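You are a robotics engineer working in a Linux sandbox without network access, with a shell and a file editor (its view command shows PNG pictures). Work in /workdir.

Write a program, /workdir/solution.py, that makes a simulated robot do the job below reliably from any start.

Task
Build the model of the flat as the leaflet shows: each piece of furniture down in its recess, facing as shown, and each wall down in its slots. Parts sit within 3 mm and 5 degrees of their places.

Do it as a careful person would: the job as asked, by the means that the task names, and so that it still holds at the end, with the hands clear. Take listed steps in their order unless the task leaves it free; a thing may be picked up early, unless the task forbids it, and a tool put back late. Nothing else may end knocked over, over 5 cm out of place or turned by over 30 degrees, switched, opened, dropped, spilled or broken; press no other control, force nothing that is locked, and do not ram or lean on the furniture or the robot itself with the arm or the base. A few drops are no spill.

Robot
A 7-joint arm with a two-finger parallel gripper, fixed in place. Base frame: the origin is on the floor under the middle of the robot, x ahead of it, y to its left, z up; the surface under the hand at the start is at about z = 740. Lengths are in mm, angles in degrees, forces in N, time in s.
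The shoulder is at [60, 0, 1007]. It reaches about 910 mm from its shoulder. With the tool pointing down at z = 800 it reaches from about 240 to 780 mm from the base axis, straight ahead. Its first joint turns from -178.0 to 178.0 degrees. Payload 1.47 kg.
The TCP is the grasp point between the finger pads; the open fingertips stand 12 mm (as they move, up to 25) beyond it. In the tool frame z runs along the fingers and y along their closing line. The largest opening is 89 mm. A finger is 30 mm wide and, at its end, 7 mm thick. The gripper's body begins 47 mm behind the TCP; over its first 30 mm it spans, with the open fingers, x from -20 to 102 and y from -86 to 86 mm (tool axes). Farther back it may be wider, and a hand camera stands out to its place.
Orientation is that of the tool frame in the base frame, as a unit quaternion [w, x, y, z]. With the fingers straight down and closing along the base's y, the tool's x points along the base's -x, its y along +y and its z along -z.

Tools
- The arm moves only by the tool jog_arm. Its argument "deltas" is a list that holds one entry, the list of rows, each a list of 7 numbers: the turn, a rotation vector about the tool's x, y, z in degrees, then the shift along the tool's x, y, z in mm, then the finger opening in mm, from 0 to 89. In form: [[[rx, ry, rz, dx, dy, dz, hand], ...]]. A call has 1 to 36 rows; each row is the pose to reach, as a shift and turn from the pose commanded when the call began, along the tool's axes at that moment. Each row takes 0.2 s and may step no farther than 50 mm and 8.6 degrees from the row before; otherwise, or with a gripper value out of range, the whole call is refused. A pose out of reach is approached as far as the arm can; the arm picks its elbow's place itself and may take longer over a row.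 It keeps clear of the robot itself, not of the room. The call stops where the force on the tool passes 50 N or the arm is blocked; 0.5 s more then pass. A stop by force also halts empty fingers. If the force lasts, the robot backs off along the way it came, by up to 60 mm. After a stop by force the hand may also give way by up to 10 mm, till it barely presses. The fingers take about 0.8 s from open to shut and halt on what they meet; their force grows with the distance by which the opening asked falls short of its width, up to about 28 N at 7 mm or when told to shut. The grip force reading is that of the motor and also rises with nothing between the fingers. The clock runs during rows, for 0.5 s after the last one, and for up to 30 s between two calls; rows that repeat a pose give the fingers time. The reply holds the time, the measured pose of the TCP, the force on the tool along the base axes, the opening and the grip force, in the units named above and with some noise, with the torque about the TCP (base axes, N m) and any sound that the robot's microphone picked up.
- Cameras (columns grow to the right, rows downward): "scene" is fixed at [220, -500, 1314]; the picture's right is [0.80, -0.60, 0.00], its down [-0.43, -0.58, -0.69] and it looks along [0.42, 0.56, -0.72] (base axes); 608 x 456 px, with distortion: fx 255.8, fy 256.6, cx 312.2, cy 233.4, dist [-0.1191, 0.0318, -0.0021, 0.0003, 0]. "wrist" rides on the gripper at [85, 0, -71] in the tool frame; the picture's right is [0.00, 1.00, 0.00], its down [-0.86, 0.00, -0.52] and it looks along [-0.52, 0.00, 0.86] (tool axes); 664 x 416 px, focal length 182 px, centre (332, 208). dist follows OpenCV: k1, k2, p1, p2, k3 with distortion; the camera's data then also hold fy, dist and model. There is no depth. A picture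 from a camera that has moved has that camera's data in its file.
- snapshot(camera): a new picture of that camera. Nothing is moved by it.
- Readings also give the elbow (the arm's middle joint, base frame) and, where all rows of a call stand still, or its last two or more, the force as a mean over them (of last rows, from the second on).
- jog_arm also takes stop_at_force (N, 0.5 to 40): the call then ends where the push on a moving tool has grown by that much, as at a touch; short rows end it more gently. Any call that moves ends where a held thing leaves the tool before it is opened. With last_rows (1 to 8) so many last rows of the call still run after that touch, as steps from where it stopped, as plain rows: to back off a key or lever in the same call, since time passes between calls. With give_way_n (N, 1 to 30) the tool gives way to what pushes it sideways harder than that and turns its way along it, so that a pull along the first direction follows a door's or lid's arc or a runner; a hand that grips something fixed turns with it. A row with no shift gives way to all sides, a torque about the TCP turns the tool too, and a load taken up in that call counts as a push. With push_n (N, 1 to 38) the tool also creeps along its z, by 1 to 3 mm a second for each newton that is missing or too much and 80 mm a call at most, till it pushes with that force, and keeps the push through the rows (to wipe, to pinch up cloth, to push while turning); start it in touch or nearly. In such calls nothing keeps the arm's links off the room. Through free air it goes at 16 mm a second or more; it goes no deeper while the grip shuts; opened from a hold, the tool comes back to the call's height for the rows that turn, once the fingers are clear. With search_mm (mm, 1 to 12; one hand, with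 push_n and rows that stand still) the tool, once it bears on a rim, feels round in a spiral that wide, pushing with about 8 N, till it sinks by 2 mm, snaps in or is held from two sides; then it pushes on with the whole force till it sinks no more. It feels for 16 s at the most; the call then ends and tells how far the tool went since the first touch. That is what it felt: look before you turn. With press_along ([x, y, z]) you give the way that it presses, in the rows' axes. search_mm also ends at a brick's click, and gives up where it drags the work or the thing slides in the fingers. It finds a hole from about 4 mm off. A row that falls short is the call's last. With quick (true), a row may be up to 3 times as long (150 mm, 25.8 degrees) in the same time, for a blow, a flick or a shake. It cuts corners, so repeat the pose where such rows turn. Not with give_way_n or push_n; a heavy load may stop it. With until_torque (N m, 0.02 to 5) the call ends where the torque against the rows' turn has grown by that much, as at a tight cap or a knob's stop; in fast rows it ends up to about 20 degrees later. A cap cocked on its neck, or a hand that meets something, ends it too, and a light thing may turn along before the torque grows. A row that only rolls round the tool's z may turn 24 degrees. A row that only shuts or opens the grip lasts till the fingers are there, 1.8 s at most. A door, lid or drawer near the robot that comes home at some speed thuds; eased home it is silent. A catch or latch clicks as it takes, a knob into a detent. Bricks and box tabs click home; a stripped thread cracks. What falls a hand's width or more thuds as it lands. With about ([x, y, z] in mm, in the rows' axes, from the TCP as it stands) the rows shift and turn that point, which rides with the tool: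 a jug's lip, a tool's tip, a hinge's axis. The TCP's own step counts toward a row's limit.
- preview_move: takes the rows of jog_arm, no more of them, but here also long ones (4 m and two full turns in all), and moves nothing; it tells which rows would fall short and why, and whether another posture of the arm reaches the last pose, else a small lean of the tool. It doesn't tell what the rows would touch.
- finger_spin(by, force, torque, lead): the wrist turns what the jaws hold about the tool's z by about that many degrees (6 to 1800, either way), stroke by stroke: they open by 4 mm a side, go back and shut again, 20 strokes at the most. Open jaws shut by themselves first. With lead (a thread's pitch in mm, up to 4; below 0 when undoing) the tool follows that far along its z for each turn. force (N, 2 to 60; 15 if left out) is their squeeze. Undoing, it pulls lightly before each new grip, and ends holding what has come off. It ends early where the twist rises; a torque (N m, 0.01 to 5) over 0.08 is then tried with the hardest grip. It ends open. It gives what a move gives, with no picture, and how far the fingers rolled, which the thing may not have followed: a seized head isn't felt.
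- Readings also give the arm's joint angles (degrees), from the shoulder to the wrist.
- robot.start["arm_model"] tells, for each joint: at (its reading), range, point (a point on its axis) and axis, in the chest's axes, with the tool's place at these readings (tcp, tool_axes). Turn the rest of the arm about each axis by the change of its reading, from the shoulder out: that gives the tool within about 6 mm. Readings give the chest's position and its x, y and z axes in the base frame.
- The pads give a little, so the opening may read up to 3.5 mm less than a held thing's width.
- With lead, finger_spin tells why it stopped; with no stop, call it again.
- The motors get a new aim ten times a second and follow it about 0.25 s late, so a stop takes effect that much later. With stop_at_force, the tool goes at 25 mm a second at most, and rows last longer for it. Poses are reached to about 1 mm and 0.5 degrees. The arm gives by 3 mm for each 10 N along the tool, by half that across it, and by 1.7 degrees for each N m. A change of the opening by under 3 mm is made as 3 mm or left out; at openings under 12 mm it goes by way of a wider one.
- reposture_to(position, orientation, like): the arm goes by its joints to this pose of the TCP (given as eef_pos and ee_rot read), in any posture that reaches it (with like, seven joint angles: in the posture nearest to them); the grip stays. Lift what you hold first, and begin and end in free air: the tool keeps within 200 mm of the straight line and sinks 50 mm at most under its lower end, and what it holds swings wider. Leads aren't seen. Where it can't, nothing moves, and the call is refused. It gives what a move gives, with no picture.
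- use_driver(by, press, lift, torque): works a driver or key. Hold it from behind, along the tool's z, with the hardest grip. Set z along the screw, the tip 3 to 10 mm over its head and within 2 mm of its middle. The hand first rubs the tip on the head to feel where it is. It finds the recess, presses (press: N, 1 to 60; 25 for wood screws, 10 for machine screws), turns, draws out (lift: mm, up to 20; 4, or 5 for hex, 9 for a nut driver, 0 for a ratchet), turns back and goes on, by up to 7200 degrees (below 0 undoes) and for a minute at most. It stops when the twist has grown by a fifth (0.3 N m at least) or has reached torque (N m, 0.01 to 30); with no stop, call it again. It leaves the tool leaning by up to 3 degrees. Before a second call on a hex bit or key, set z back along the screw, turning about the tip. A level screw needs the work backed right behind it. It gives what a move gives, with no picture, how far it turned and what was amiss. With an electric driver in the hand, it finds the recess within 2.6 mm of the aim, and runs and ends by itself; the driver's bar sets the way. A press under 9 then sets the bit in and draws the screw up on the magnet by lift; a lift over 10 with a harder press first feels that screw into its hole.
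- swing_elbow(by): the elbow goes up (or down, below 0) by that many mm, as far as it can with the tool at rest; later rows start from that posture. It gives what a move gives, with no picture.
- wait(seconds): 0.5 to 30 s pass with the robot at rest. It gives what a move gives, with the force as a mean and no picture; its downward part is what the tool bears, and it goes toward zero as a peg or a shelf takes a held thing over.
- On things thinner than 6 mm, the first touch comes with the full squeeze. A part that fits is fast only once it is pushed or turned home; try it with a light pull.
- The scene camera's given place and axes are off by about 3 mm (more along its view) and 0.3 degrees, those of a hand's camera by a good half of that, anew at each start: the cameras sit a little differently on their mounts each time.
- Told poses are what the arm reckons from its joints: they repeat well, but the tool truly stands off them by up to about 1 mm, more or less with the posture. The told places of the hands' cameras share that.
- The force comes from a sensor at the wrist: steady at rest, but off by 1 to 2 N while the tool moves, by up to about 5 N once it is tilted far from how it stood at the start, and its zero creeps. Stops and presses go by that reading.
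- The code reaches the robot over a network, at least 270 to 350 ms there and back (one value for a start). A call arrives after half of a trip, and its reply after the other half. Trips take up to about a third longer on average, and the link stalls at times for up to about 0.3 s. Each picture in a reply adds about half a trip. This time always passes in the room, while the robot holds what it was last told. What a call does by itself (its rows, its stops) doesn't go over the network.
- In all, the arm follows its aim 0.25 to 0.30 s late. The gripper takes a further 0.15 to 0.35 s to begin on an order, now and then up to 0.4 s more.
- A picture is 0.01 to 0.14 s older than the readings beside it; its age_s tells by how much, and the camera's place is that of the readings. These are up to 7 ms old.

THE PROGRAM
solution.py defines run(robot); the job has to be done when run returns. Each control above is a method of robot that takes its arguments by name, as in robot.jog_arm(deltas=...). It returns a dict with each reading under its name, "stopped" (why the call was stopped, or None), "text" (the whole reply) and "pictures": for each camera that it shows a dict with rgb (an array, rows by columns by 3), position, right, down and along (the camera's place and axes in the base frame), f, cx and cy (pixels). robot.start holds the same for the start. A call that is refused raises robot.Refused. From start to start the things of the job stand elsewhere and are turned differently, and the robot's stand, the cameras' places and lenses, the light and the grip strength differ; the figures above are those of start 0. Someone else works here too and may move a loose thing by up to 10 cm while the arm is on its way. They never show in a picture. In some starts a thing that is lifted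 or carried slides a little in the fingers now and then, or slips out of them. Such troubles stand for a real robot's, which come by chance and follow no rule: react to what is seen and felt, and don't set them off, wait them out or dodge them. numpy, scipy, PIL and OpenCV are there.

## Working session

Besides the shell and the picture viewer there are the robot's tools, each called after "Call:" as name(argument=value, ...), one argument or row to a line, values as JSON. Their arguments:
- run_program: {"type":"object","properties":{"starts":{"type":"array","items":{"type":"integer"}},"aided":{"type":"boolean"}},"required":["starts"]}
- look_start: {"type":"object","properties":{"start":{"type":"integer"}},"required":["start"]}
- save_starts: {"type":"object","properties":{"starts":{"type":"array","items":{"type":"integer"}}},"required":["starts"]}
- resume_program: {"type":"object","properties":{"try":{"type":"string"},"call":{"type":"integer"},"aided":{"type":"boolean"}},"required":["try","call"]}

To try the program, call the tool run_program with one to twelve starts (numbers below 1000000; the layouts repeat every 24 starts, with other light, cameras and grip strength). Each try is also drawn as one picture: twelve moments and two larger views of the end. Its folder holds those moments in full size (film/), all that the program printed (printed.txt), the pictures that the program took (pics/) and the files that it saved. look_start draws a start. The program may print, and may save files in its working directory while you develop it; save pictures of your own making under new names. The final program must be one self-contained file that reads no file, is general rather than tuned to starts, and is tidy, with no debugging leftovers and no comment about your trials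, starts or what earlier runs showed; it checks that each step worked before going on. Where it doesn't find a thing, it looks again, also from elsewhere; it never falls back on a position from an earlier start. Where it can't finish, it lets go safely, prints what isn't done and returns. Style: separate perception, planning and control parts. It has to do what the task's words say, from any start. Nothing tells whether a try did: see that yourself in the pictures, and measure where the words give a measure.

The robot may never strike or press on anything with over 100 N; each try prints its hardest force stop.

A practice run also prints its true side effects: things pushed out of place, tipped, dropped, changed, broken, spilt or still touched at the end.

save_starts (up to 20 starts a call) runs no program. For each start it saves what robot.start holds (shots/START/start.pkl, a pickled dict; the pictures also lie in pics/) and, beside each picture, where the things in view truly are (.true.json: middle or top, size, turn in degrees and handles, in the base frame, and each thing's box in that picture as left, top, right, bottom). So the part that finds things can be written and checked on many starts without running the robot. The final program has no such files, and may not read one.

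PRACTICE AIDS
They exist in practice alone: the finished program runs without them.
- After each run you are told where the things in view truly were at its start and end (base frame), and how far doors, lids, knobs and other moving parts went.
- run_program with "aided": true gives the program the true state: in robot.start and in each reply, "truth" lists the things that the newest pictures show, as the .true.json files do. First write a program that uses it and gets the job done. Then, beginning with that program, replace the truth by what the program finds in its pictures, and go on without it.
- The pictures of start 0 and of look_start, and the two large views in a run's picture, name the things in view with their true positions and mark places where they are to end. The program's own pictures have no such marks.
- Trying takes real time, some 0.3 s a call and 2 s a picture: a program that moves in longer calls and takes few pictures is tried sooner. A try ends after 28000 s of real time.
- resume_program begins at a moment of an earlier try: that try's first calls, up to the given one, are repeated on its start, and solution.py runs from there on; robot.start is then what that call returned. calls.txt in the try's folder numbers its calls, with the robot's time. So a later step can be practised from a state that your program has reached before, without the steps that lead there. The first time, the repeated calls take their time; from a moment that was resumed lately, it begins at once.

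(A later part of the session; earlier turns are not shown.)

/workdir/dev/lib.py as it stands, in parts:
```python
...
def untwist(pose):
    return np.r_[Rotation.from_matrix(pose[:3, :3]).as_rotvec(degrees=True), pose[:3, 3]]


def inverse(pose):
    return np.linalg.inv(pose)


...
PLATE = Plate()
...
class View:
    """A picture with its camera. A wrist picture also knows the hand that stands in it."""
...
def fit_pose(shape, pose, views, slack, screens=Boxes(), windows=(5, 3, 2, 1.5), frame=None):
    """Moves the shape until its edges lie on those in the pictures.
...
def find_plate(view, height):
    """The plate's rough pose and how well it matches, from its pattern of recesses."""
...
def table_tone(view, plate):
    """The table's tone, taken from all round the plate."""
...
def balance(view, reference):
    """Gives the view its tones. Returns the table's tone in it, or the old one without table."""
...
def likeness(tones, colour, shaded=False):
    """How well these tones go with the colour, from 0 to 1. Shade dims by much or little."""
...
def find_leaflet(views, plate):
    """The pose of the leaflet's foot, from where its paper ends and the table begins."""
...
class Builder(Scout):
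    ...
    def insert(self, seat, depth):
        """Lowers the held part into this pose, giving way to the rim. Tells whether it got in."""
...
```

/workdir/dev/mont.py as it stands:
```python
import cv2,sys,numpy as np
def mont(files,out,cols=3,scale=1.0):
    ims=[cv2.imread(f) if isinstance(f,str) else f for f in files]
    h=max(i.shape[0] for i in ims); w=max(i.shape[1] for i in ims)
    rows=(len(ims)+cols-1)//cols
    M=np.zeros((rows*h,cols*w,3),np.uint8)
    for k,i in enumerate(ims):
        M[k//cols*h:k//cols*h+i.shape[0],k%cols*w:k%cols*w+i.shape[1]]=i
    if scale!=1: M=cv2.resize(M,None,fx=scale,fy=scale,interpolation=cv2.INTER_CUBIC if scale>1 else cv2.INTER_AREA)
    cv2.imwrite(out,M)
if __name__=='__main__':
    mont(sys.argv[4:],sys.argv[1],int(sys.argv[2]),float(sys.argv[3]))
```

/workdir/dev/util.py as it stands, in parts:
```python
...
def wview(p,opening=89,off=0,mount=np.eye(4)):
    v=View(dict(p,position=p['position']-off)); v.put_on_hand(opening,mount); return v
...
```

View /tmp/m.png

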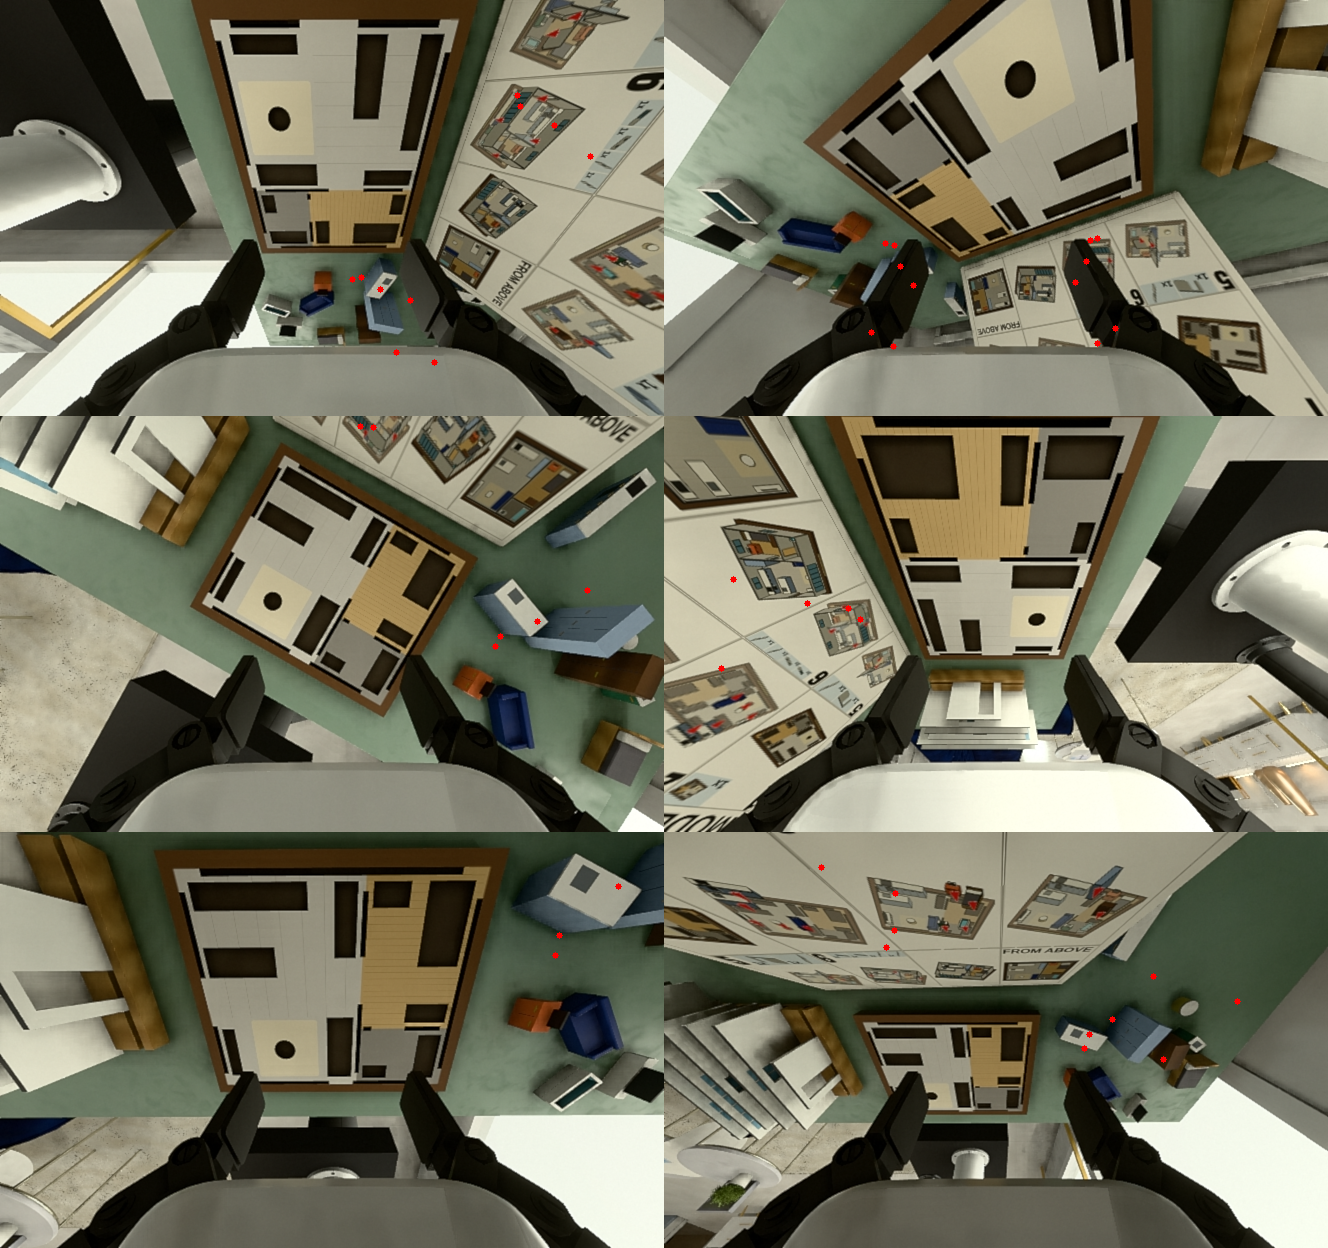

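```bash
cd /workdir; for f in runs/*/log.txt; do r=$(basename $(dirname $f)); s=${r#*start}; l=$(grep -m1 "^mount" $f | sed 's/.*leaflet//'); [ -n "$l" ] && echo "$((s%24)) $r $l"; done | sort -n | awk '{printf "%s\n",$0}' | column -c 200; sed -n 1,135p src/c_vision.py
```

```text
# ======================================================================================
# Perception: pictures, and poses from edges
# ======================================================================================

FAR = 2000.0


class View:
    """A picture with its camera. A wrist picture also knows the hand that stands in it."""

    def __init__(self, picture):
        self.rgb = np.asarray(picture["rgb"], np.uint8)
        self.light = (self.rgb / np.float32(255)) ** 2.2
        self.told = shift(*picture["position"])
        axes = np.array([picture["right"], picture["down"], picture["along"]], float).T
        self.told[:3, :3] = Rotation.from_matrix(axes).as_matrix()
        self.pose = self.told
        self.focal = np.array([picture["f"], picture.get("fy", picture["f"])], float)
        self.centre = np.array([picture["cx"], picture["cy"]], float) - 0.5
        self.distortion = np.array(picture.get("dist", np.zeros(5)), float)
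        self.tool, self.hand, self.tones = None, Boxes(), None

    def put_on_hand(self, opening, mount):
        self.tool, self.pose = self.told @ inverse(CAMERA), self.told @ mount
        self.hand = hand_outline(opening).at(self.tool)

    @property
    def eye(self):
        return self.pose[:3, 3]

    def project(self, points):
        """The pixels of these points; far outside the picture for those behind the camera."""
        local = (points - self.eye) @ self.pose[:3, :3]
        ahead = local[..., 2] > 0.3 * np.linalg.norm(local, axis=-1)
        flat = local[..., :2] / np.where(ahead, local[..., 2], 1e9)[..., None]
        if self.distortion.any():
            k1, k2, p1, p2, k3 = self.distortion
            x, y = flat[..., 0], flat[..., 1]
            r2 = x * x + y * y
            gain = 1 + r2 * (k1 + r2 * (k2 + r2 * k3))
            flat = np.stack([x * gain + 2 * p1 * x * y + p2 * (r2 + 2 * x * x),
                             y * gain + 2 * p2 * x * y + p1 * (r2 + 2 * y * y)], -1)
        return np.where(ahead[..., None], flat * self.focal + self.centre, -1e4)

    def frames(self, pixels, margin=2):
        size = np.array(self.rgb.shape[1::-1])
        return ((pixels > margin) & (pixels < size - 1 - margin)).all(-1)

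    def sees(self, points, screens):
        """Which points lie in the picture, hidden neither by the screens nor by the hand."""
        seen = self.frames(self.project(points))
        seen[seen] = ~(screens + self.hand).hide(points[seen], self.eye)
        return seen

    def rays(self, step=1):
        """The lines of sight of a wrist picture's pixels."""
        height, width = self.rgb.shape[:2]
        pixels = np.stack(np.meshgrid(spread(0, width, step), spread(0, height, step)), -1) - 0.5
        return np.dstack([(pixels - self.centre) / self.focal, np.ones(pixels.shape[:2])]) @ self.pose[:3, :3].T

    def distances(self, boxes):
        """How far off the boxes are at each pixel, up to FAR."""
        rays = self.rays(4)
        free = boxes.free_way(self.eye + FAR * unit(rays).reshape(-1, 3), self.eye)
        return FAR * cv2.erode(np.kron(free.reshape(rays.shape[:2]), np.ones((4, 4))), np.ones((5, 5)))

    def covered(self, boxes):
        """The pixels that the boxes cover."""
        return self.distances(boxes) < FAR

    def meets(self, frame, height):
        """Where in the frame each pixel's line of sight meets a level plane."""
        eye, rays = carry(inverse(frame), self.eye), self.rays() @ frame[:3, :3]
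        return eye[:2] + rays[..., :2] * (height - eye[2]) / np.minimum(rays[..., 2:], -1e-3)


def read_pixels(image, pixels):
    """The image's values at these pixels, in between them too."""
    pixels = np.asarray(pixels, np.float32)
    if pixels.ndim == 2:
        return read_pixels(image, pixels[:, None])[:, 0]
    return cv2.remap(image, pixels[..., 0], pixels[..., 1], cv2.INTER_LINEAR,
                     borderMode=cv2.BORDER_REPLICATE)


@dataclass
class Fit:
    """A pose that was fitted to edges: how many were in view and what share of them agree."""
    pose: np.ndarray
    count: int = 0
    share: float = 0.0


def find_edges(view, shape, pose, screens, window):
    """Looks across each visible edge of the shape for the edge in the picture.

    Gives which edge points are in view, their pixel normals, the pixels found and their weights.
    """
    points = carry(pose, shape.edge_points)
    seen = view.sees(points, screens + shape.blocks.grown(-0.05).at(pose))
    points, axes = points[seen], pose[:3, :3].T
    pixels = view.project(points)
    along = view.project(points + 0.1 * shape.edge_ways[seen] @ axes) - pixels
    stretch = np.linalg.norm(along, axis=1) / 0.1
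    along = unit(along)
    normals = along[:, ::-1] * [1, -1]
    if not len(points):
        return seen, normals, pixels, np.zeros(0)
    offsets = np.arange(-2 * window - 4, 2 * window + 5) / 2
    lines = pixels[:, None] + offsets[:, None] * normals[:, None]
    profile = sum(read_pixels(view.light, lines + k * along[:, None]) for k in (-1, 0, 1)) / 3
    slope = 2 * ndimage.gaussian_filter1d(profile, 1.0, axis=1, order=1, mode="nearest")
    lighter = view.project(points + 0.1 * shape.edge_light[seen] @ axes) - pixels
    sign = np.sign((lighter * normals).sum(1))[:, None]
    strength = np.where(sign == 0, np.sqrt((slope ** 2).mean(2)), sign * slope.mean(2))
    inner = strength[:, 1:-1]
    peaks = (inner >= strength[:, :-2]) & (inner > strength[:, 2:]) & (inner > 0)
    peaks &= np.abs(offsets[1:-1]) <= window
    contrast = np.abs(strength) * 116 / (profile.mean(2) + 0.003) ** 0.55
    appeal = peaks * np.sqrt(contrast[:, 1:-1]) * np.exp(-0.5 * (offsets[1:-1] / window) ** 2)
    best, rows = appeal.argmax(1) + 1, np.arange(len(points))
    before, top, after = (strength[rows, best + k] for k in (-1, 0, 1))
    found = offsets[best] + 0.25 * (before - after) / np.minimum(before - 2 * top + after, -1e-9)
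    weights = peaks.any(1) * np.minimum(1, stretch / 0.8) / (1 + 36 / (contrast[rows, best] ** 2 + 1e-3))
    return seen, normals, pixels + found[:, None] * normals, weights


def tally(shape, pose, views, screens):
    """How many of the shape's edge points the views bear out, less those that they don't."""
    weights = np.concatenate([find_edges(view, shape, pose, screens, 1)[3] for view in views])
    return 2 * (weights > 0.15).sum() - len(weights)

bash: column: command not found
```

```bash
cd /workdir; sed -n 135,223p src/c_vision.py; sed -n 1,202p src/d_finding.py; cat dev/cam.py
```

```text
def as_seen(shape, pose, view, screens):
    """The shape with just those edge points that the view bears out, each moved to where it shows."""
    seen, _, pixels, weights = find_edges(view, shape, pose, screens, 1.5)
    depths = carry(inverse(view.pose) @ pose, shape.edge_points[seen])[:, 2:]
    points = np.c_[(pixels - view.centre) / view.focal * depths, depths]
    shape, clear = copy.copy(shape), weights > 0.3
    shape.edge_points = carry(inverse(pose) @ view.pose, points[clear])
    shape.edge_ways, shape.edge_light = shape.edge_ways[seen][clear], shape.edge_light[seen][clear]
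    shape.blocks = shape.blocks.grown(-1.5)
    return shape


def fit_pose(shape, pose, views, slack, screens=Boxes(), windows=(5, 3, 2, 1.5), frame=None):
    """Moves the shape until its edges lie on those in the pictures.

    `slack` tells how far it may be expected to turn about and shift along the axes of `frame`,
    which is its own unless given.
    """
    frame = pose if frame is None else frame
    about = inverse(pose) @ frame
    stiffness = 1 / np.maximum(slack, 1e-3) ** 2
    nudges = [about @ twist(step) @ inverse(about) for step in 0.01 * np.eye(6)]
    for window in windows:
        found = [find_edges(view, shape, pose, screens, window) for view in views]
        weights = np.concatenate([edges[3] for edges in found])
        if len(weights) < 6:
            return Fit(pose)

        def misses(trial):
            return np.concatenate([((view.project(carry(trial, shape.edge_points[seen])) - pixels) * normals).sum(1)
                                   for view, (seen, normals, pixels, _) in zip(views, found)])

        for _ in range(3):
            miss = misses(pose)
            slopes = np.array([misses(pose @ nudge) - miss for nudge in nudges]).T / 0.01
            trust = weights / (1 + (miss / (0.3 * window)) ** 2) ** 2
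            normal = slopes.T @ (slopes * trust[:, None]) + np.diag(stiffness)
            pull = slopes.T @ (trust * miss) + stiffness * untwist(inverse(frame) @ pose @ about)
            pose = pose @ about @ twist(-np.linalg.solve(normal, pull)) @ inverse(about)
    agree = (np.abs(misses(pose)) < 0.8) & (weights > 0.15)
    return Fit(twist(untwist(pose)), len(weights), float(agree.mean()))


def find_plate(view, height):
    """The plate's rough pose and how well it matches, from its pattern of recesses."""
    cell, half = 5.0, 46
    xs, ys = np.arange(-400, 1100, cell), np.arange(-1000, 1000, cell)
    pixels = view.project(np.stack([*np.meshgrid(xs, ys), np.full((len(ys), len(xs)), height)], -1))
    grey = cv2.GaussianBlur(view.rgb.mean(2).astype(np.float32), (0, 0), 0.8)
    ground = np.where(view.frames(pixels), read_pixels(grey, pixels), np.float32(grey.mean()))
    fine = np.arange(-half * cell, half * cell + 1)
    pattern = cv2.GaussianBlur(PLATE.brightness(*np.meshgrid(fine, fine)), (0, 0), cell / 2)
    x, y = np.meshgrid(fine[::int(cell)], fine[::int(cell)])
    best = (-1.0, None)
    for yaw in range(0, 360, 3):
        local = np.stack([x, y], -1) @ turn(z=yaw)[:2, :2]
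        mask = (np.abs(local) < np.divide(PLATE_SIZE[:2], 2)).all(2).astype(np.float32)
        kernel = read_pixels(pattern, local + half * cell)
        kernel = (kernel - kernel[mask > 0].mean()) * mask
        energy = cv2.filter2D(ground ** 2, -1, mask) - cv2.filter2D(ground, -1, mask) ** 2 / mask.sum()
        match = (cv2.filter2D(ground, -1, kernel / np.linalg.norm(kernel))
                 / np.sqrt(np.maximum(energy, 0) + 25 * mask.sum()))
        row, column = np.unravel_index(match.argmax(), match.shape)
        if match[row, column] > best[0]:
            best = (float(match[row, column]), shift(xs[column], ys[row], height) @ turn(z=yaw))
    return best


def calibrate_mount(views, sightings, height=None):
    """How the wrist camera truly sits on its mount, and the plate's pose.

    Each sighting is the plate's pose in the frame of that view's camera; `height` is that of
    the plate's top where it has been felt.
    """
    first = level(views[0].told @ sightings[0])

    def unpack(numbers):
        return twist(numbers[:6]), first @ shift(*numbers[6:9]) @ turn(z=numbers[9])

    def misses(numbers):
        mount, plate = unpack(numbers)
        rows = [untwist(inverse(plate) @ view.told @ mount @ sighting) / np.repeat([0.06, 0.4], 3)
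                for view, sighting in zip(views, sightings)]
        rows.append(numbers[:6] / np.repeat([0.25, 2.0], 3))
        rows.append([0.0 if height is None else (plate[2, 3] - height) / 0.3])
        return np.concatenate(rows)

    return unpack(least_squares(misses, np.zeros(10), loss="soft_l1").x)


# ======================================================================================
# Perception: finding things by their colours
# ======================================================================================

# A tone is log(red / green), log(blue / green) and log(brightness), counted from the table's.
PALETTE = {
    "table": ((0.0, 0.0, 0.0), (0.08, 0.08, 0.8)),
    "shadow": ((-0.15, -0.14, -1.0), (0.11, 0.11, 1.0)),
    "white": ((0.4, 0.23, 1.6), (0.1, 0.1, 0.45)),
    "pale": ((0.4, 0.22, 1.0), (0.1, 0.1, 0.45)),
    "grey": ((0.44, 0.38, -0.1), (0.1, 0.12, 0.5)),
    "slate": ((0.38, 0.29, -1.0), (0.13, 0.13, 0.5)),
    "black": ((0.42, 0.28, -2.2), (0.2, 0.2, 0.9)),
    "blue": ((0.05, 0.6, 0.9), (0.13, 0.11, 0.5)),
    "pane": ((0.0, 0.38, 0.8), (0.11, 0.1, 0.6)),
    "teal": ((-0.6, 0.46, -0.4), (0.25, 0.1, 0.8)),
    "navy": ((-0.2, 1.6, -1.5), (0.3, 0.4, 0.7)),
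    "green": ((-1.0, -0.3, -1.2), (0.4, 0.17, 0.7)),
    "yellow": ((0.62, -1.45, -0.3), (0.22, 0.6, 0.8)),
    "oak": ((0.85, -0.7, 0.0), (0.15, 0.4, 0.8)),
    "walnut": ((1.0, -0.8, -1.6), (0.18, 0.45, 1.2)),
    "brown": ((1.17, -0.53, -1.1), (0.18, 0.28, 0.6)),
    "orange": ((1.9, -1.05, -0.6), (0.25, 0.3, 0.6)),
}
CELL = 3.0


def tones_of(light):
    logs = np.log(light + 0.004)
    return np.stack([logs[..., 0] - logs[..., 1], logs[..., 2] - logs[..., 1], logs.mean(-1)], -1)


def table_tone(view, plate):
    """The table's tone, taken from all round the plate."""
    x, y = np.meshgrid(spread(-230, 230, 6), spread(-200, 200, 6))
    around = (np.abs(x) > PLATE_SIZE[0] / 2 + 10) | (np.abs(y) > PLATE_SIZE[1] / 2 + 10)
    points = carry(plate, np.c_[x[around], y[around], np.full(around.sum(), -PLATE_SIZE[2])])
    points = points[view.sees(points, PLATE.hull.at(plate))]
    return np.median(tones_of(read_pixels(view.light, view.project(points))), axis=0)


def balance(view, reference):
    """Gives the view its tones. Returns the table's tone in it, or the old one without table."""
    tones = tones_of(view.light)
    table = tones[::3, ::3][np.abs(tones[::3, ::3, :2] - reference[:2]).max(2) < 0.12]
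    own = np.median(table, axis=0) if len(table) > 600 else reference
    view.tones = tones - own.astype(np.float32)
    return np.r_[reference[:2], own[2]]


def likeness(tones, colour, shaded=False):
    """How well these tones go with the colour, from 0 to 1. Shade dims by much or little."""
    mean, width = np.array(PALETTE[colour], np.float32)
    if shaded:
        mean[2], width[2] = mean[2] - 1.2, 1.3
    miss = (tones - mean) / width
    if colour in ("slate", "black"):
        miss[..., 2] = np.maximum(miss[..., 2], 0)
    return 1 / (1 + (miss ** 2).sum(-1) ** 2 / 50)


def colour_match(shape, pose, views, screens):
    """How well the shape's faces have their colours, and how many pixels tell."""
    points = carry(pose, shape.face_points)
    normals = shape.face_normals @ pose[:3, :3].T
    screens = screens + shape.blocks.grown(-0.05).at(pose)
    total = pixels = 0.0
    for view in views:
        rays = view.eye - points
        area = (rays * normals).sum(1) / np.linalg.norm(rays, axis=1) ** 3 * (3 * view.focal[0]) ** 2
        seen = area > 0
        seen[seen] = view.sees(points[seen], screens)
        if not seen.any():
            continue
        tones, area = read_pixels(view.tones, view.project(points[seen])), area[seen]
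        colours, shaded = shape.face_colours[seen], normals[seen, 2] < 0.5
        for colour, side in set(zip(colours, shaded)):
            these = (colours == colour) & (shaded == side)
            total += likeness(tones[these], colour, side) @ area[these]
        pixels += area.sum()
    return total / max(pixels, 1e-6), pixels


class Ground:
    """What several views show on level planes over a piece of the table."""

    def __init__(self, views, frame, area, screens):
        self.views, self.frame, self.screens, self.planes, self.maps = views, frame, screens, {}, {}
        self.xs, self.ys = np.arange(*area[:2], CELL), np.arange(*area[2:], CELL)

    def _plane(self, height):
        if height not in self.planes:
            x, y = np.meshgrid(self.xs, self.ys)
            points = carry(self.frame, np.stack([x, y, np.full_like(x, height)], -1))
            coarse = cv2.resize(points, None, fx=0.25, fy=0.25, interpolation=cv2.INTER_AREA)
            self.planes = {height: []}
            for view in self.views:
                rays = view.eye - coarse
                weight = rays[..., 2] ** 2 / np.linalg.norm(rays / 100, axis=2) ** 5 / 1e4
                weight *= view.sees(coarse.reshape(-1, 3), self.screens).reshape(weight.shape)
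                weight = cv2.erode(cv2.resize(weight.astype(np.float32), x.shape[::-1]), np.ones((3, 3)))
                tones = read_pixels(view.tones, view.project(points))
                self.planes[height].append((tones, 1 - likeness(tones, "table"), weight))
        return self.planes[height]

    def map(self, colour, height):
        """How much of this colour the views see at each place of a plane."""
        if (colour, height) not in self.maps:
            plane = self._plane(height)
            total = sum(likeness(tones, colour) * covered * weight for tones, covered, weight in plane)
            self.maps[colour, height] = total / (sum(weight for _, _, weight in plane) + 1e-3)
        return self.maps[colour, height]

    def pose(self, row, column, height, yaw):
        return self.frame @ shift(self.xs[column], self.ys[row], height) @ turn(z=yaw)


def top_layers(shape):
    """The upright shape from above: for each height and colour a mask, at 1 mm a pixel.

    The rim round the chief layer counts against it.
    """
    bare = shape.face_normals[:, 2] > 0.5
    bare[bare] = ~shape.blocks.grown(-0.05).hide(shape.face_points[bare], 1e5 * UP)
    points, colours = shape.face_points[bare], shape.face_colours[bare]
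    half = int(CELL * np.ceil((np.hypot(*points[:, :2].T).max() + 10) / CELL))
    layers, heights = {}, np.round(points[:, 2] / 4) * 4
    for height, colour in sorted(set(zip(heights, colours))):
        mask = np.zeros((2 * half + 1,) * 2, np.float32)
        x, y = np.round(points[(heights == height) & (colours == colour), :2] + half).astype(int).T
        mask[y, x] = 1
        layers[height, colour] = cv2.dilate(mask, np.ones((3, 3)))
    whole = sum(layers.values())
    inner, outer = (cv2.dilate(whole, cv2.getStructuringElement(cv2.MORPH_ELLIPSE, (size, size))) > 0
                    for size in (5, 15))
    chief = max(layers, key=lambda key: layers[key].sum())
    layers = {key: mask / whole.sum() for key, mask in layers.items()}
    layers[chief] -= 0.6 * (outer & ~inner) / np.float32((outer & ~inner).sum())
    return layers, half


def search(shape, ground, floor, solids, count):
    """The likeliest poses, clear of the solids, of a shape that stands on a floor."""
    layers, half = top_layers(shape)
    maps = {key: ground.map(key[1], floor + key[0]) for key in layers}
    size, yaws = int(2 * half / CELL) + 1, spread(0, 360, min(15, 300 / half))
    best = np.full((len(ground.ys), len(ground.xs)), -1.0, np.float32)
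    best_yaw = np.zeros_like(best)
    for yaw in yaws:
        warp = cv2.getRotationMatrix2D((half, half), -yaw, 1 / CELL)
        warp[:, 2] += half / CELL - half
        match = sum(cv2.filter2D(maps[key], -1, CELL ** 2 * cv2.warpAffine(
            cv2.blur(mask, (3, 3)), warp, (size, size)), borderType=cv2.BORDER_REPLICATE)
            for key, mask in layers.items())
        best_yaw[match > best] = yaw
        best = np.maximum(best, match)
    poses, (x, y) = [], np.meshgrid(ground.xs, ground.ys)
    best[(x < TABLE_AREA[0] + 8) | (x > TABLE_AREA[1] - 8) | (y < TABLE_AREA[2] + 8)] = -1
    for _ in range(5 * count):
        row, column = np.unravel_index(best.argmax(), best.shape)
        if best[row, column] < 0.1 or len(poses) == count:
            break
        local = np.stack([x - x[row, column], y - y[row, column]], -1) @ turn(z=best_yaw[row, column])[:2, :2]
        best[(np.abs(local) < shape.size[:2] / 2 + 8).all(2)] = -1
        pose = ground.pose(row, column, floor, best_yaw[row, column])
        if shape.hull.at(pose).gap(solids, 1) > -5:
            poses.append(pose)
    return poses


@dataclass
class Sighting:
    """Where a part seems to be, how well its edges and colours agree, and how much shows."""
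    pose: np.ndarray
    edges: float
    colours: float
    pixels: float

    @property
    def score(self):
        return (self.edges + self.colours) / 2

    @property
    def merit(self):
        """A score that neither edges nor colours alone can earn."""
        return self.edges * self.colours


# How freely a thing may turn about and shift along its level axes and the vertical.
STANDING, RESTING = (0.01, 0.01, 5, 5, 5, 0.01), (0.01, 0.01, 5, 5, 5, 0.3)
NEARLY, PROPPED, TOPPLED = (1, 1, 5, 5, 5, 1), (5, 5, 5, 5, 5, 5), (15, 15, 15, 10, 10, 10)


def examine(shape, pose, views, screens, slack=RESTING, windows=(4, 3, 2, 1.5)):
    """Fits a shape near this pose, and tells how well it goes with the pictures."""
    frame = shift(*carry(pose, shape.hull.centres[0])) @ turn(z=heading(pose))
    fit = fit_pose(shape, pose, views, slack, screens, windows, frame)
    return Sighting(fit.pose, fit.share, *colour_match(shape, fit.pose, views, screens))


import numpy as np, cv2, pickle, json
def rays(p,uv):
    uv=np.asarray(uv,float).reshape(-1,2)
    K=np.array([[p['f'],0,p['cx']],[0,p.get('fy',p['f']),p['cy']],[0,0,1]])
    n=cv2.undistortPoints(uv.reshape(-1,1,2),K,np.array(p.get('dist',np.zeros(5)),float)).reshape(-1,2)
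    R=np.array([p['right'],p['down'],p['along']])
    return np.c_[n,np.ones(len(n))]@R
def onz(p,uv,z):
    d=rays(p,uv); o=np.array(p['position'])
    return o+d*((z-o[2])/d[:,2:3])
def proj(p,X):
    R=np.array([p['right'],p['down'],p['along']])
    c=(np.asarray(X,float).reshape(-1,3)-np.array(p['position']))@R.T
    x=c[:,0]/c[:,2];y=c[:,1]/c[:,2]
    if 'dist' in p:
        k1,k2,p1,p2,k3=p['dist'];r2=x*x+y*y;g=1+k1*r2+k2*r2*r2+k3*r2**3
        x,y=x*g+2*p1*x*y+p2*(r2+2*x*x),y*g+p1*(r2+2*y*y)+2*p2*x*y
    return np.c_[p['f']*x+p['cx'],p.get('fy',p['f'])*y+p['cy']]
def tri(ps,uvs):
    A=np.zeros((3,3));b=np.zeros(3)
    for p,uv in zip(ps,uvs):
        d=rays(p,uv)[0];d/=np.linalg.norm(d);M=np.eye(3)-np.outer(d,d);A+=M;b+=M@np.array(p['position'])
    return np.linalg.solve(A,b)
def start(s): return pickle.load(open(f'/workdir/shots/{s}/start.pkl','rb'))
def load(f):
    p=json.load(open(f[:-4]+'.json')); p['rgb']=cv2.imread(f)[:,:,::-1].copy()
    for k in ['position','right','down','along']: p[k]=np.array(p[k])
    return p
def rect(p,o,ex,ey,xr,yr,res):
    xs=np.arange(xr[0],xr[1],res); ys=np.arange(yr[1],yr[0],-res)
    X=np.array(o)+xs[None,:,None]*np.array(ex)+ys[:,None,None]*np.array(ey)
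    uv=proj(p,X).reshape(len(ys),len(xs),2).astype(np.float32)
    return cv2.remap(np.ascontiguousarray(p['rgb'][:,:,::-1]),uv[...,0],uv[...,1],cv2.INTER_CUBIC)
def wrists(run):
    import glob
    return [load(f) for f in sorted(glob.glob(f'/workdir/runs/{run}/pics/*_wrist.png'),key=lambda f:(len(f),f))]
```

```bash
cd /workdir; nproc; for f in runs/*/log.txt; do r=$(basename $(dirname $f)); s=${r#*start}; l=$(grep -m1 "^mount" $f | sed 's/.*leaflet//' | tr -s ' '); [ -n "$l" ] && echo "$((s%24)) $r $l"; done | sort -n | paste - - - | cut -c1-200; ls runs | tr '\n' ' ' | cut -c1-3000
```

```text
2
0 019_start0  [ -0.13 -82.36 239.13]	0 063_start96  [ 0.03 -84.26 239.51]	1 019_start1  [ -5.78 -52.32 239.46]
1 020_start1  [ -3.65 -44.95 239.34]	1 021_start1  [ -5.78 -52.25 239.58]	1 027_start49  [ -1.96 -44.4 245.74]
1 043_start73  [ -3.92 -44.72 245.48]	1 063_start97  [ -3.8 -52.8 245.34]	2 020_start2  [ 11.68 -90.62 221.96]
2 025_start2  [ 11.64 -90.4 227.97]	2 063_start98  [ 12.01 -93.45 224.14]	3 020_start3  [ -3.85 -93.5 233.99]
3 027_start51  [ -4.2 -99.42 241.16]	3 043_start75  [ -3.95 -99.91 234.42]	3 063_start99  [ -3.97 -99.86 240.02]
4 020_start4  [ 1.6 85.26 231.99]	4 025_start4  [ -0.59 77.84 232.1 ]	4 063_start100  [ -0.01 73.97 235.89]
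5 024_start5  [ 7.68 12.99 228.65]	5 027_start53  [ 6.29 10.08 221.13]	5 043_start77  [ 6. 11.39 227.74]
5 063_start101  [ 5.99 12.8 227.68]	6 026_start6  [ -7.71 -85.77 239.09]	6 063_start102  [ -8.24 -90.93 240.47]
7 021_start7  [ 4.08 11.39 233.8 ]	7 027_start55  [ 3.99 11.19 232.71]	7 043_start79  [ 4.32 10.82 229.03]
7 063_start103  [ 4.07 10.22 227.21]	8 026_start8  [ -1.9 1.66 256.95]	8 049_start80  [ -1.96 4.26 257.53]
9 021_start9  [ 3.98 -4.22 233.92]	9 022_start9  [ 3.95 -4.09 233.92]	9 023_start9  [ 3.98 -4.21 233.99]
9 043_start57  [ 2.37 -7.51 235.21]	9 049_start81  [ 3.95 -4.39 234.31]	10 049_start82  [ -4.14 35.16 239.39]
11 024_start11  [ 7.85 -83.22 216.55]	11 043_start59  [ 6.33 -87.17 207. ]	11 049_start83  [ 8.39 -86. 208.22]
12 049_start84  [ -0.07 12.62 257.81]	13 043_start61  [ 8.23 52.57 233.19]	13 049_start85  [ 8.21 51.57 239.47]
14 049_start86  [ -1.89 27.63 264.35]	15 024_start15  [ -0.01 -12.32 228.15]	15 043_start63  [ -0.3 -11.68 234.85]
15 049_start87  [ 0.02 -5.31 227.33]	16 049_start88  [ 1.92 -11.15 180.4 ]	16 066_start112  [-27.9 99.53 150.15]
17 021_start17  [ 1.89 -51.93 227.91]	17 022_start17  [ 1.88 -51.92 227.87]	17 023_start17  [ 1.91 -52.02 227.83]
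17 043_start65  [ -1.3 -56.24 230.72]	18 049_start90  [ 4.09 11.96 246.88]	19 043_start67  [ -6.02 11.51 179.61]
19 049_start91  [ -8.12 10.53 175.34]	20 063_start92  [ -0.18 76.42 198.53]	21 024_start21  [ 0.57 -6.7 261.53]
21 043_start69  [ 1.97 -3.38 264.36]	21 063_start93  [ 1.77 -2.86 264.31]	22 063_start94  [ 4.04 2.46 247.33]
23 043_start71  [ -0.22 -11.29 221.83]	23 063_start95  [ 1.96 -2.53 219. ]	
002_start1 004_start0 005_start0 006_start0 007_start0 008_start0 009_start0 010_start0 010_start1 010_start9 011_start9 012_start9 013_start25 013_start26 013_start31 013_start35 013_start41 013_start44 013_start45 013_start46 014_start0 015_start0 016_start0 017_start0 017_start1 017_start2 017_start3 018_start0 019_start0 019_start1 020_start1 020_start2 020_start3 020_start4 021_start1 021_start17 021_start7 021_start9 022_start17 022_start9 023_start17 023_start9 024_start11 024_start15 024_start21 024_start5 025_start2 025_start4 026_start6 026_start8 027_start49 027_start51 027_start53 027_start55 028_start49 029_start49 030_start49 031_start49 032_start49 033_start53 034_start53 035_start53 036_start53 037_start53 038_start49 039_start49 040_start49 041_start53 042_start53 043_start57 043_start59 043_start61 043_start63 043_start65 043_start67 043_start69 043_start71 043_start73 043_start75 043_start77 043_start79 044_start53 045_start53 046_start53 047_start55 048_start55 049_start80 049_start81 049_start82 049_start83 049_start84 049_start85 049_start86 049_start87 049_start88 049_start89 049_start90 049_start91 050_start85 051_start85 052_start49 053_start55 054_start55 055_start55 056_start53 057_start55 058_start53 059_start55 060_start55 061_start55 062_start55 063_start100 063_start101 063_start102 063_start103 063_start92 063_start93 063_start94 063_start95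 063_start96 063_start97 063_start98 063_start99 064_start99 065_start104 065_start105 065_start106 065_start107 065_start108 065_start109 065_start110 065_start111 065_start112 065_start113 065_start114 065_start115 066_start112 
```

```bash
cd /workdir; cat > dev/mkleaf.py <<'E'
# cache of the calibration views of every whole run
import sys; sys.path.insert(0,'/workdir/dev')
from util import *
runs=[os.path.basename(d) for d in sorted(glob.glob('/workdir/runs/*')) if re.match(r'0(19|20|21|24|25|26|27|43|49|63|65|67|68|69|7\d)_',os.path.basename(d))]
os.makedirs('/tmp/leaf',exist_ok=True)
for run in runs:
    out=f'/tmp/leaf/{run}.pkl'
    if os.path.exists(out): continue
    fs=sorted(glob.glob(f'/workdir/runs/{run}/pics/*wrist.png'),key=lambda f:int(os.path.basename(f).split('_')[0]))[1:6]
    sf=sorted(glob.glob(f'/workdir/runs/{run}/pics/*scene.png'))[-1]
    if len(fs)<5: continue
    sp=cam.load(sf); sv=View(sp); m,P0=find_plate(sv,766)
    ps=[cam.load(f) for f in fs]; V=[wview(p) for p in ps]
    P=fit_pose(PLATE,P0,V,[0.01,0.01,3,8,8,0.01],windows=(8,6,4,2)).pose
    pickle.dump((sp,ps,P0,P),open(out,'wb')); print(run,round(m,2),untwist(P)[2:5],flush=True)
E
timeout 550 python dev/mkleaf.py | tail -5; ls /tmp/leaf | wc -l
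cat > /tmp/q3.py <<'E'
import sys; sys.path.insert(0,'/workdir/dev')
from util import *
def load(run):
    sp,ps,P0,P=pickle.load(open(f'/tmp/leaf/{run}.pkl','rb'))
    sv=View(sp); t=table_tone(sv,P0); balance(sv,t)
    V=[wview(p) for p in ps]; tone=np.median([table_tone(v,P) for v in V],axis=0)
    for v in V: tone=balance(v,tone)
    return sv,V,P0,P,tone
if __name__=='__main__':
    sv,V,P0,P,tone=load('065_start112'); print(tone,[table_tone(v,P) for v in V])
    print(untwist(inverse(P0)@find_leaflet([sv],P0))[2:5], untwist(inverse(P)@find_leaflet(V,P))[2:5])
    rows=[np.hstack([v.rgb[:,:,::-1],np.dstack([np.uint8(255*likeness(v.tones,'table'))]*3)]) for v in V[:4]]
    cv2.imwrite('/tmp/m.png',cv2.resize(np.vstack(rows),None,fx=.7,fy=.7,interpolation=cv2.INTER_AREA))
E
python /tmp/q3.py
```

```text
065_start111 0.93 [-44.91 367.84 436.58]
065_start112 0.94 [-89.85 469.45   0.07]
065_start113 0.96 [-44.78 401.44 328.59]
065_start114 0.96 [-90.33 469.29  97.69]
065_start115 0.96 [-90.31 466.23  51.62]
70
[-0.32 -0.54 -2.1 ] [array([-0.32, -0.49, -2.  ], dtype=float32), array([-0.28, -0.54, -2.43], dtype=float32), array([-0.33, -0.55, -2.29], dtype=float32), array([-0.32, -0.5 , -2.05], dtype=float32), array([-0.34, -0.54, -2.45], dtype=float32)]
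[  2. -20. 198.] [-28. 100. 150.]
```

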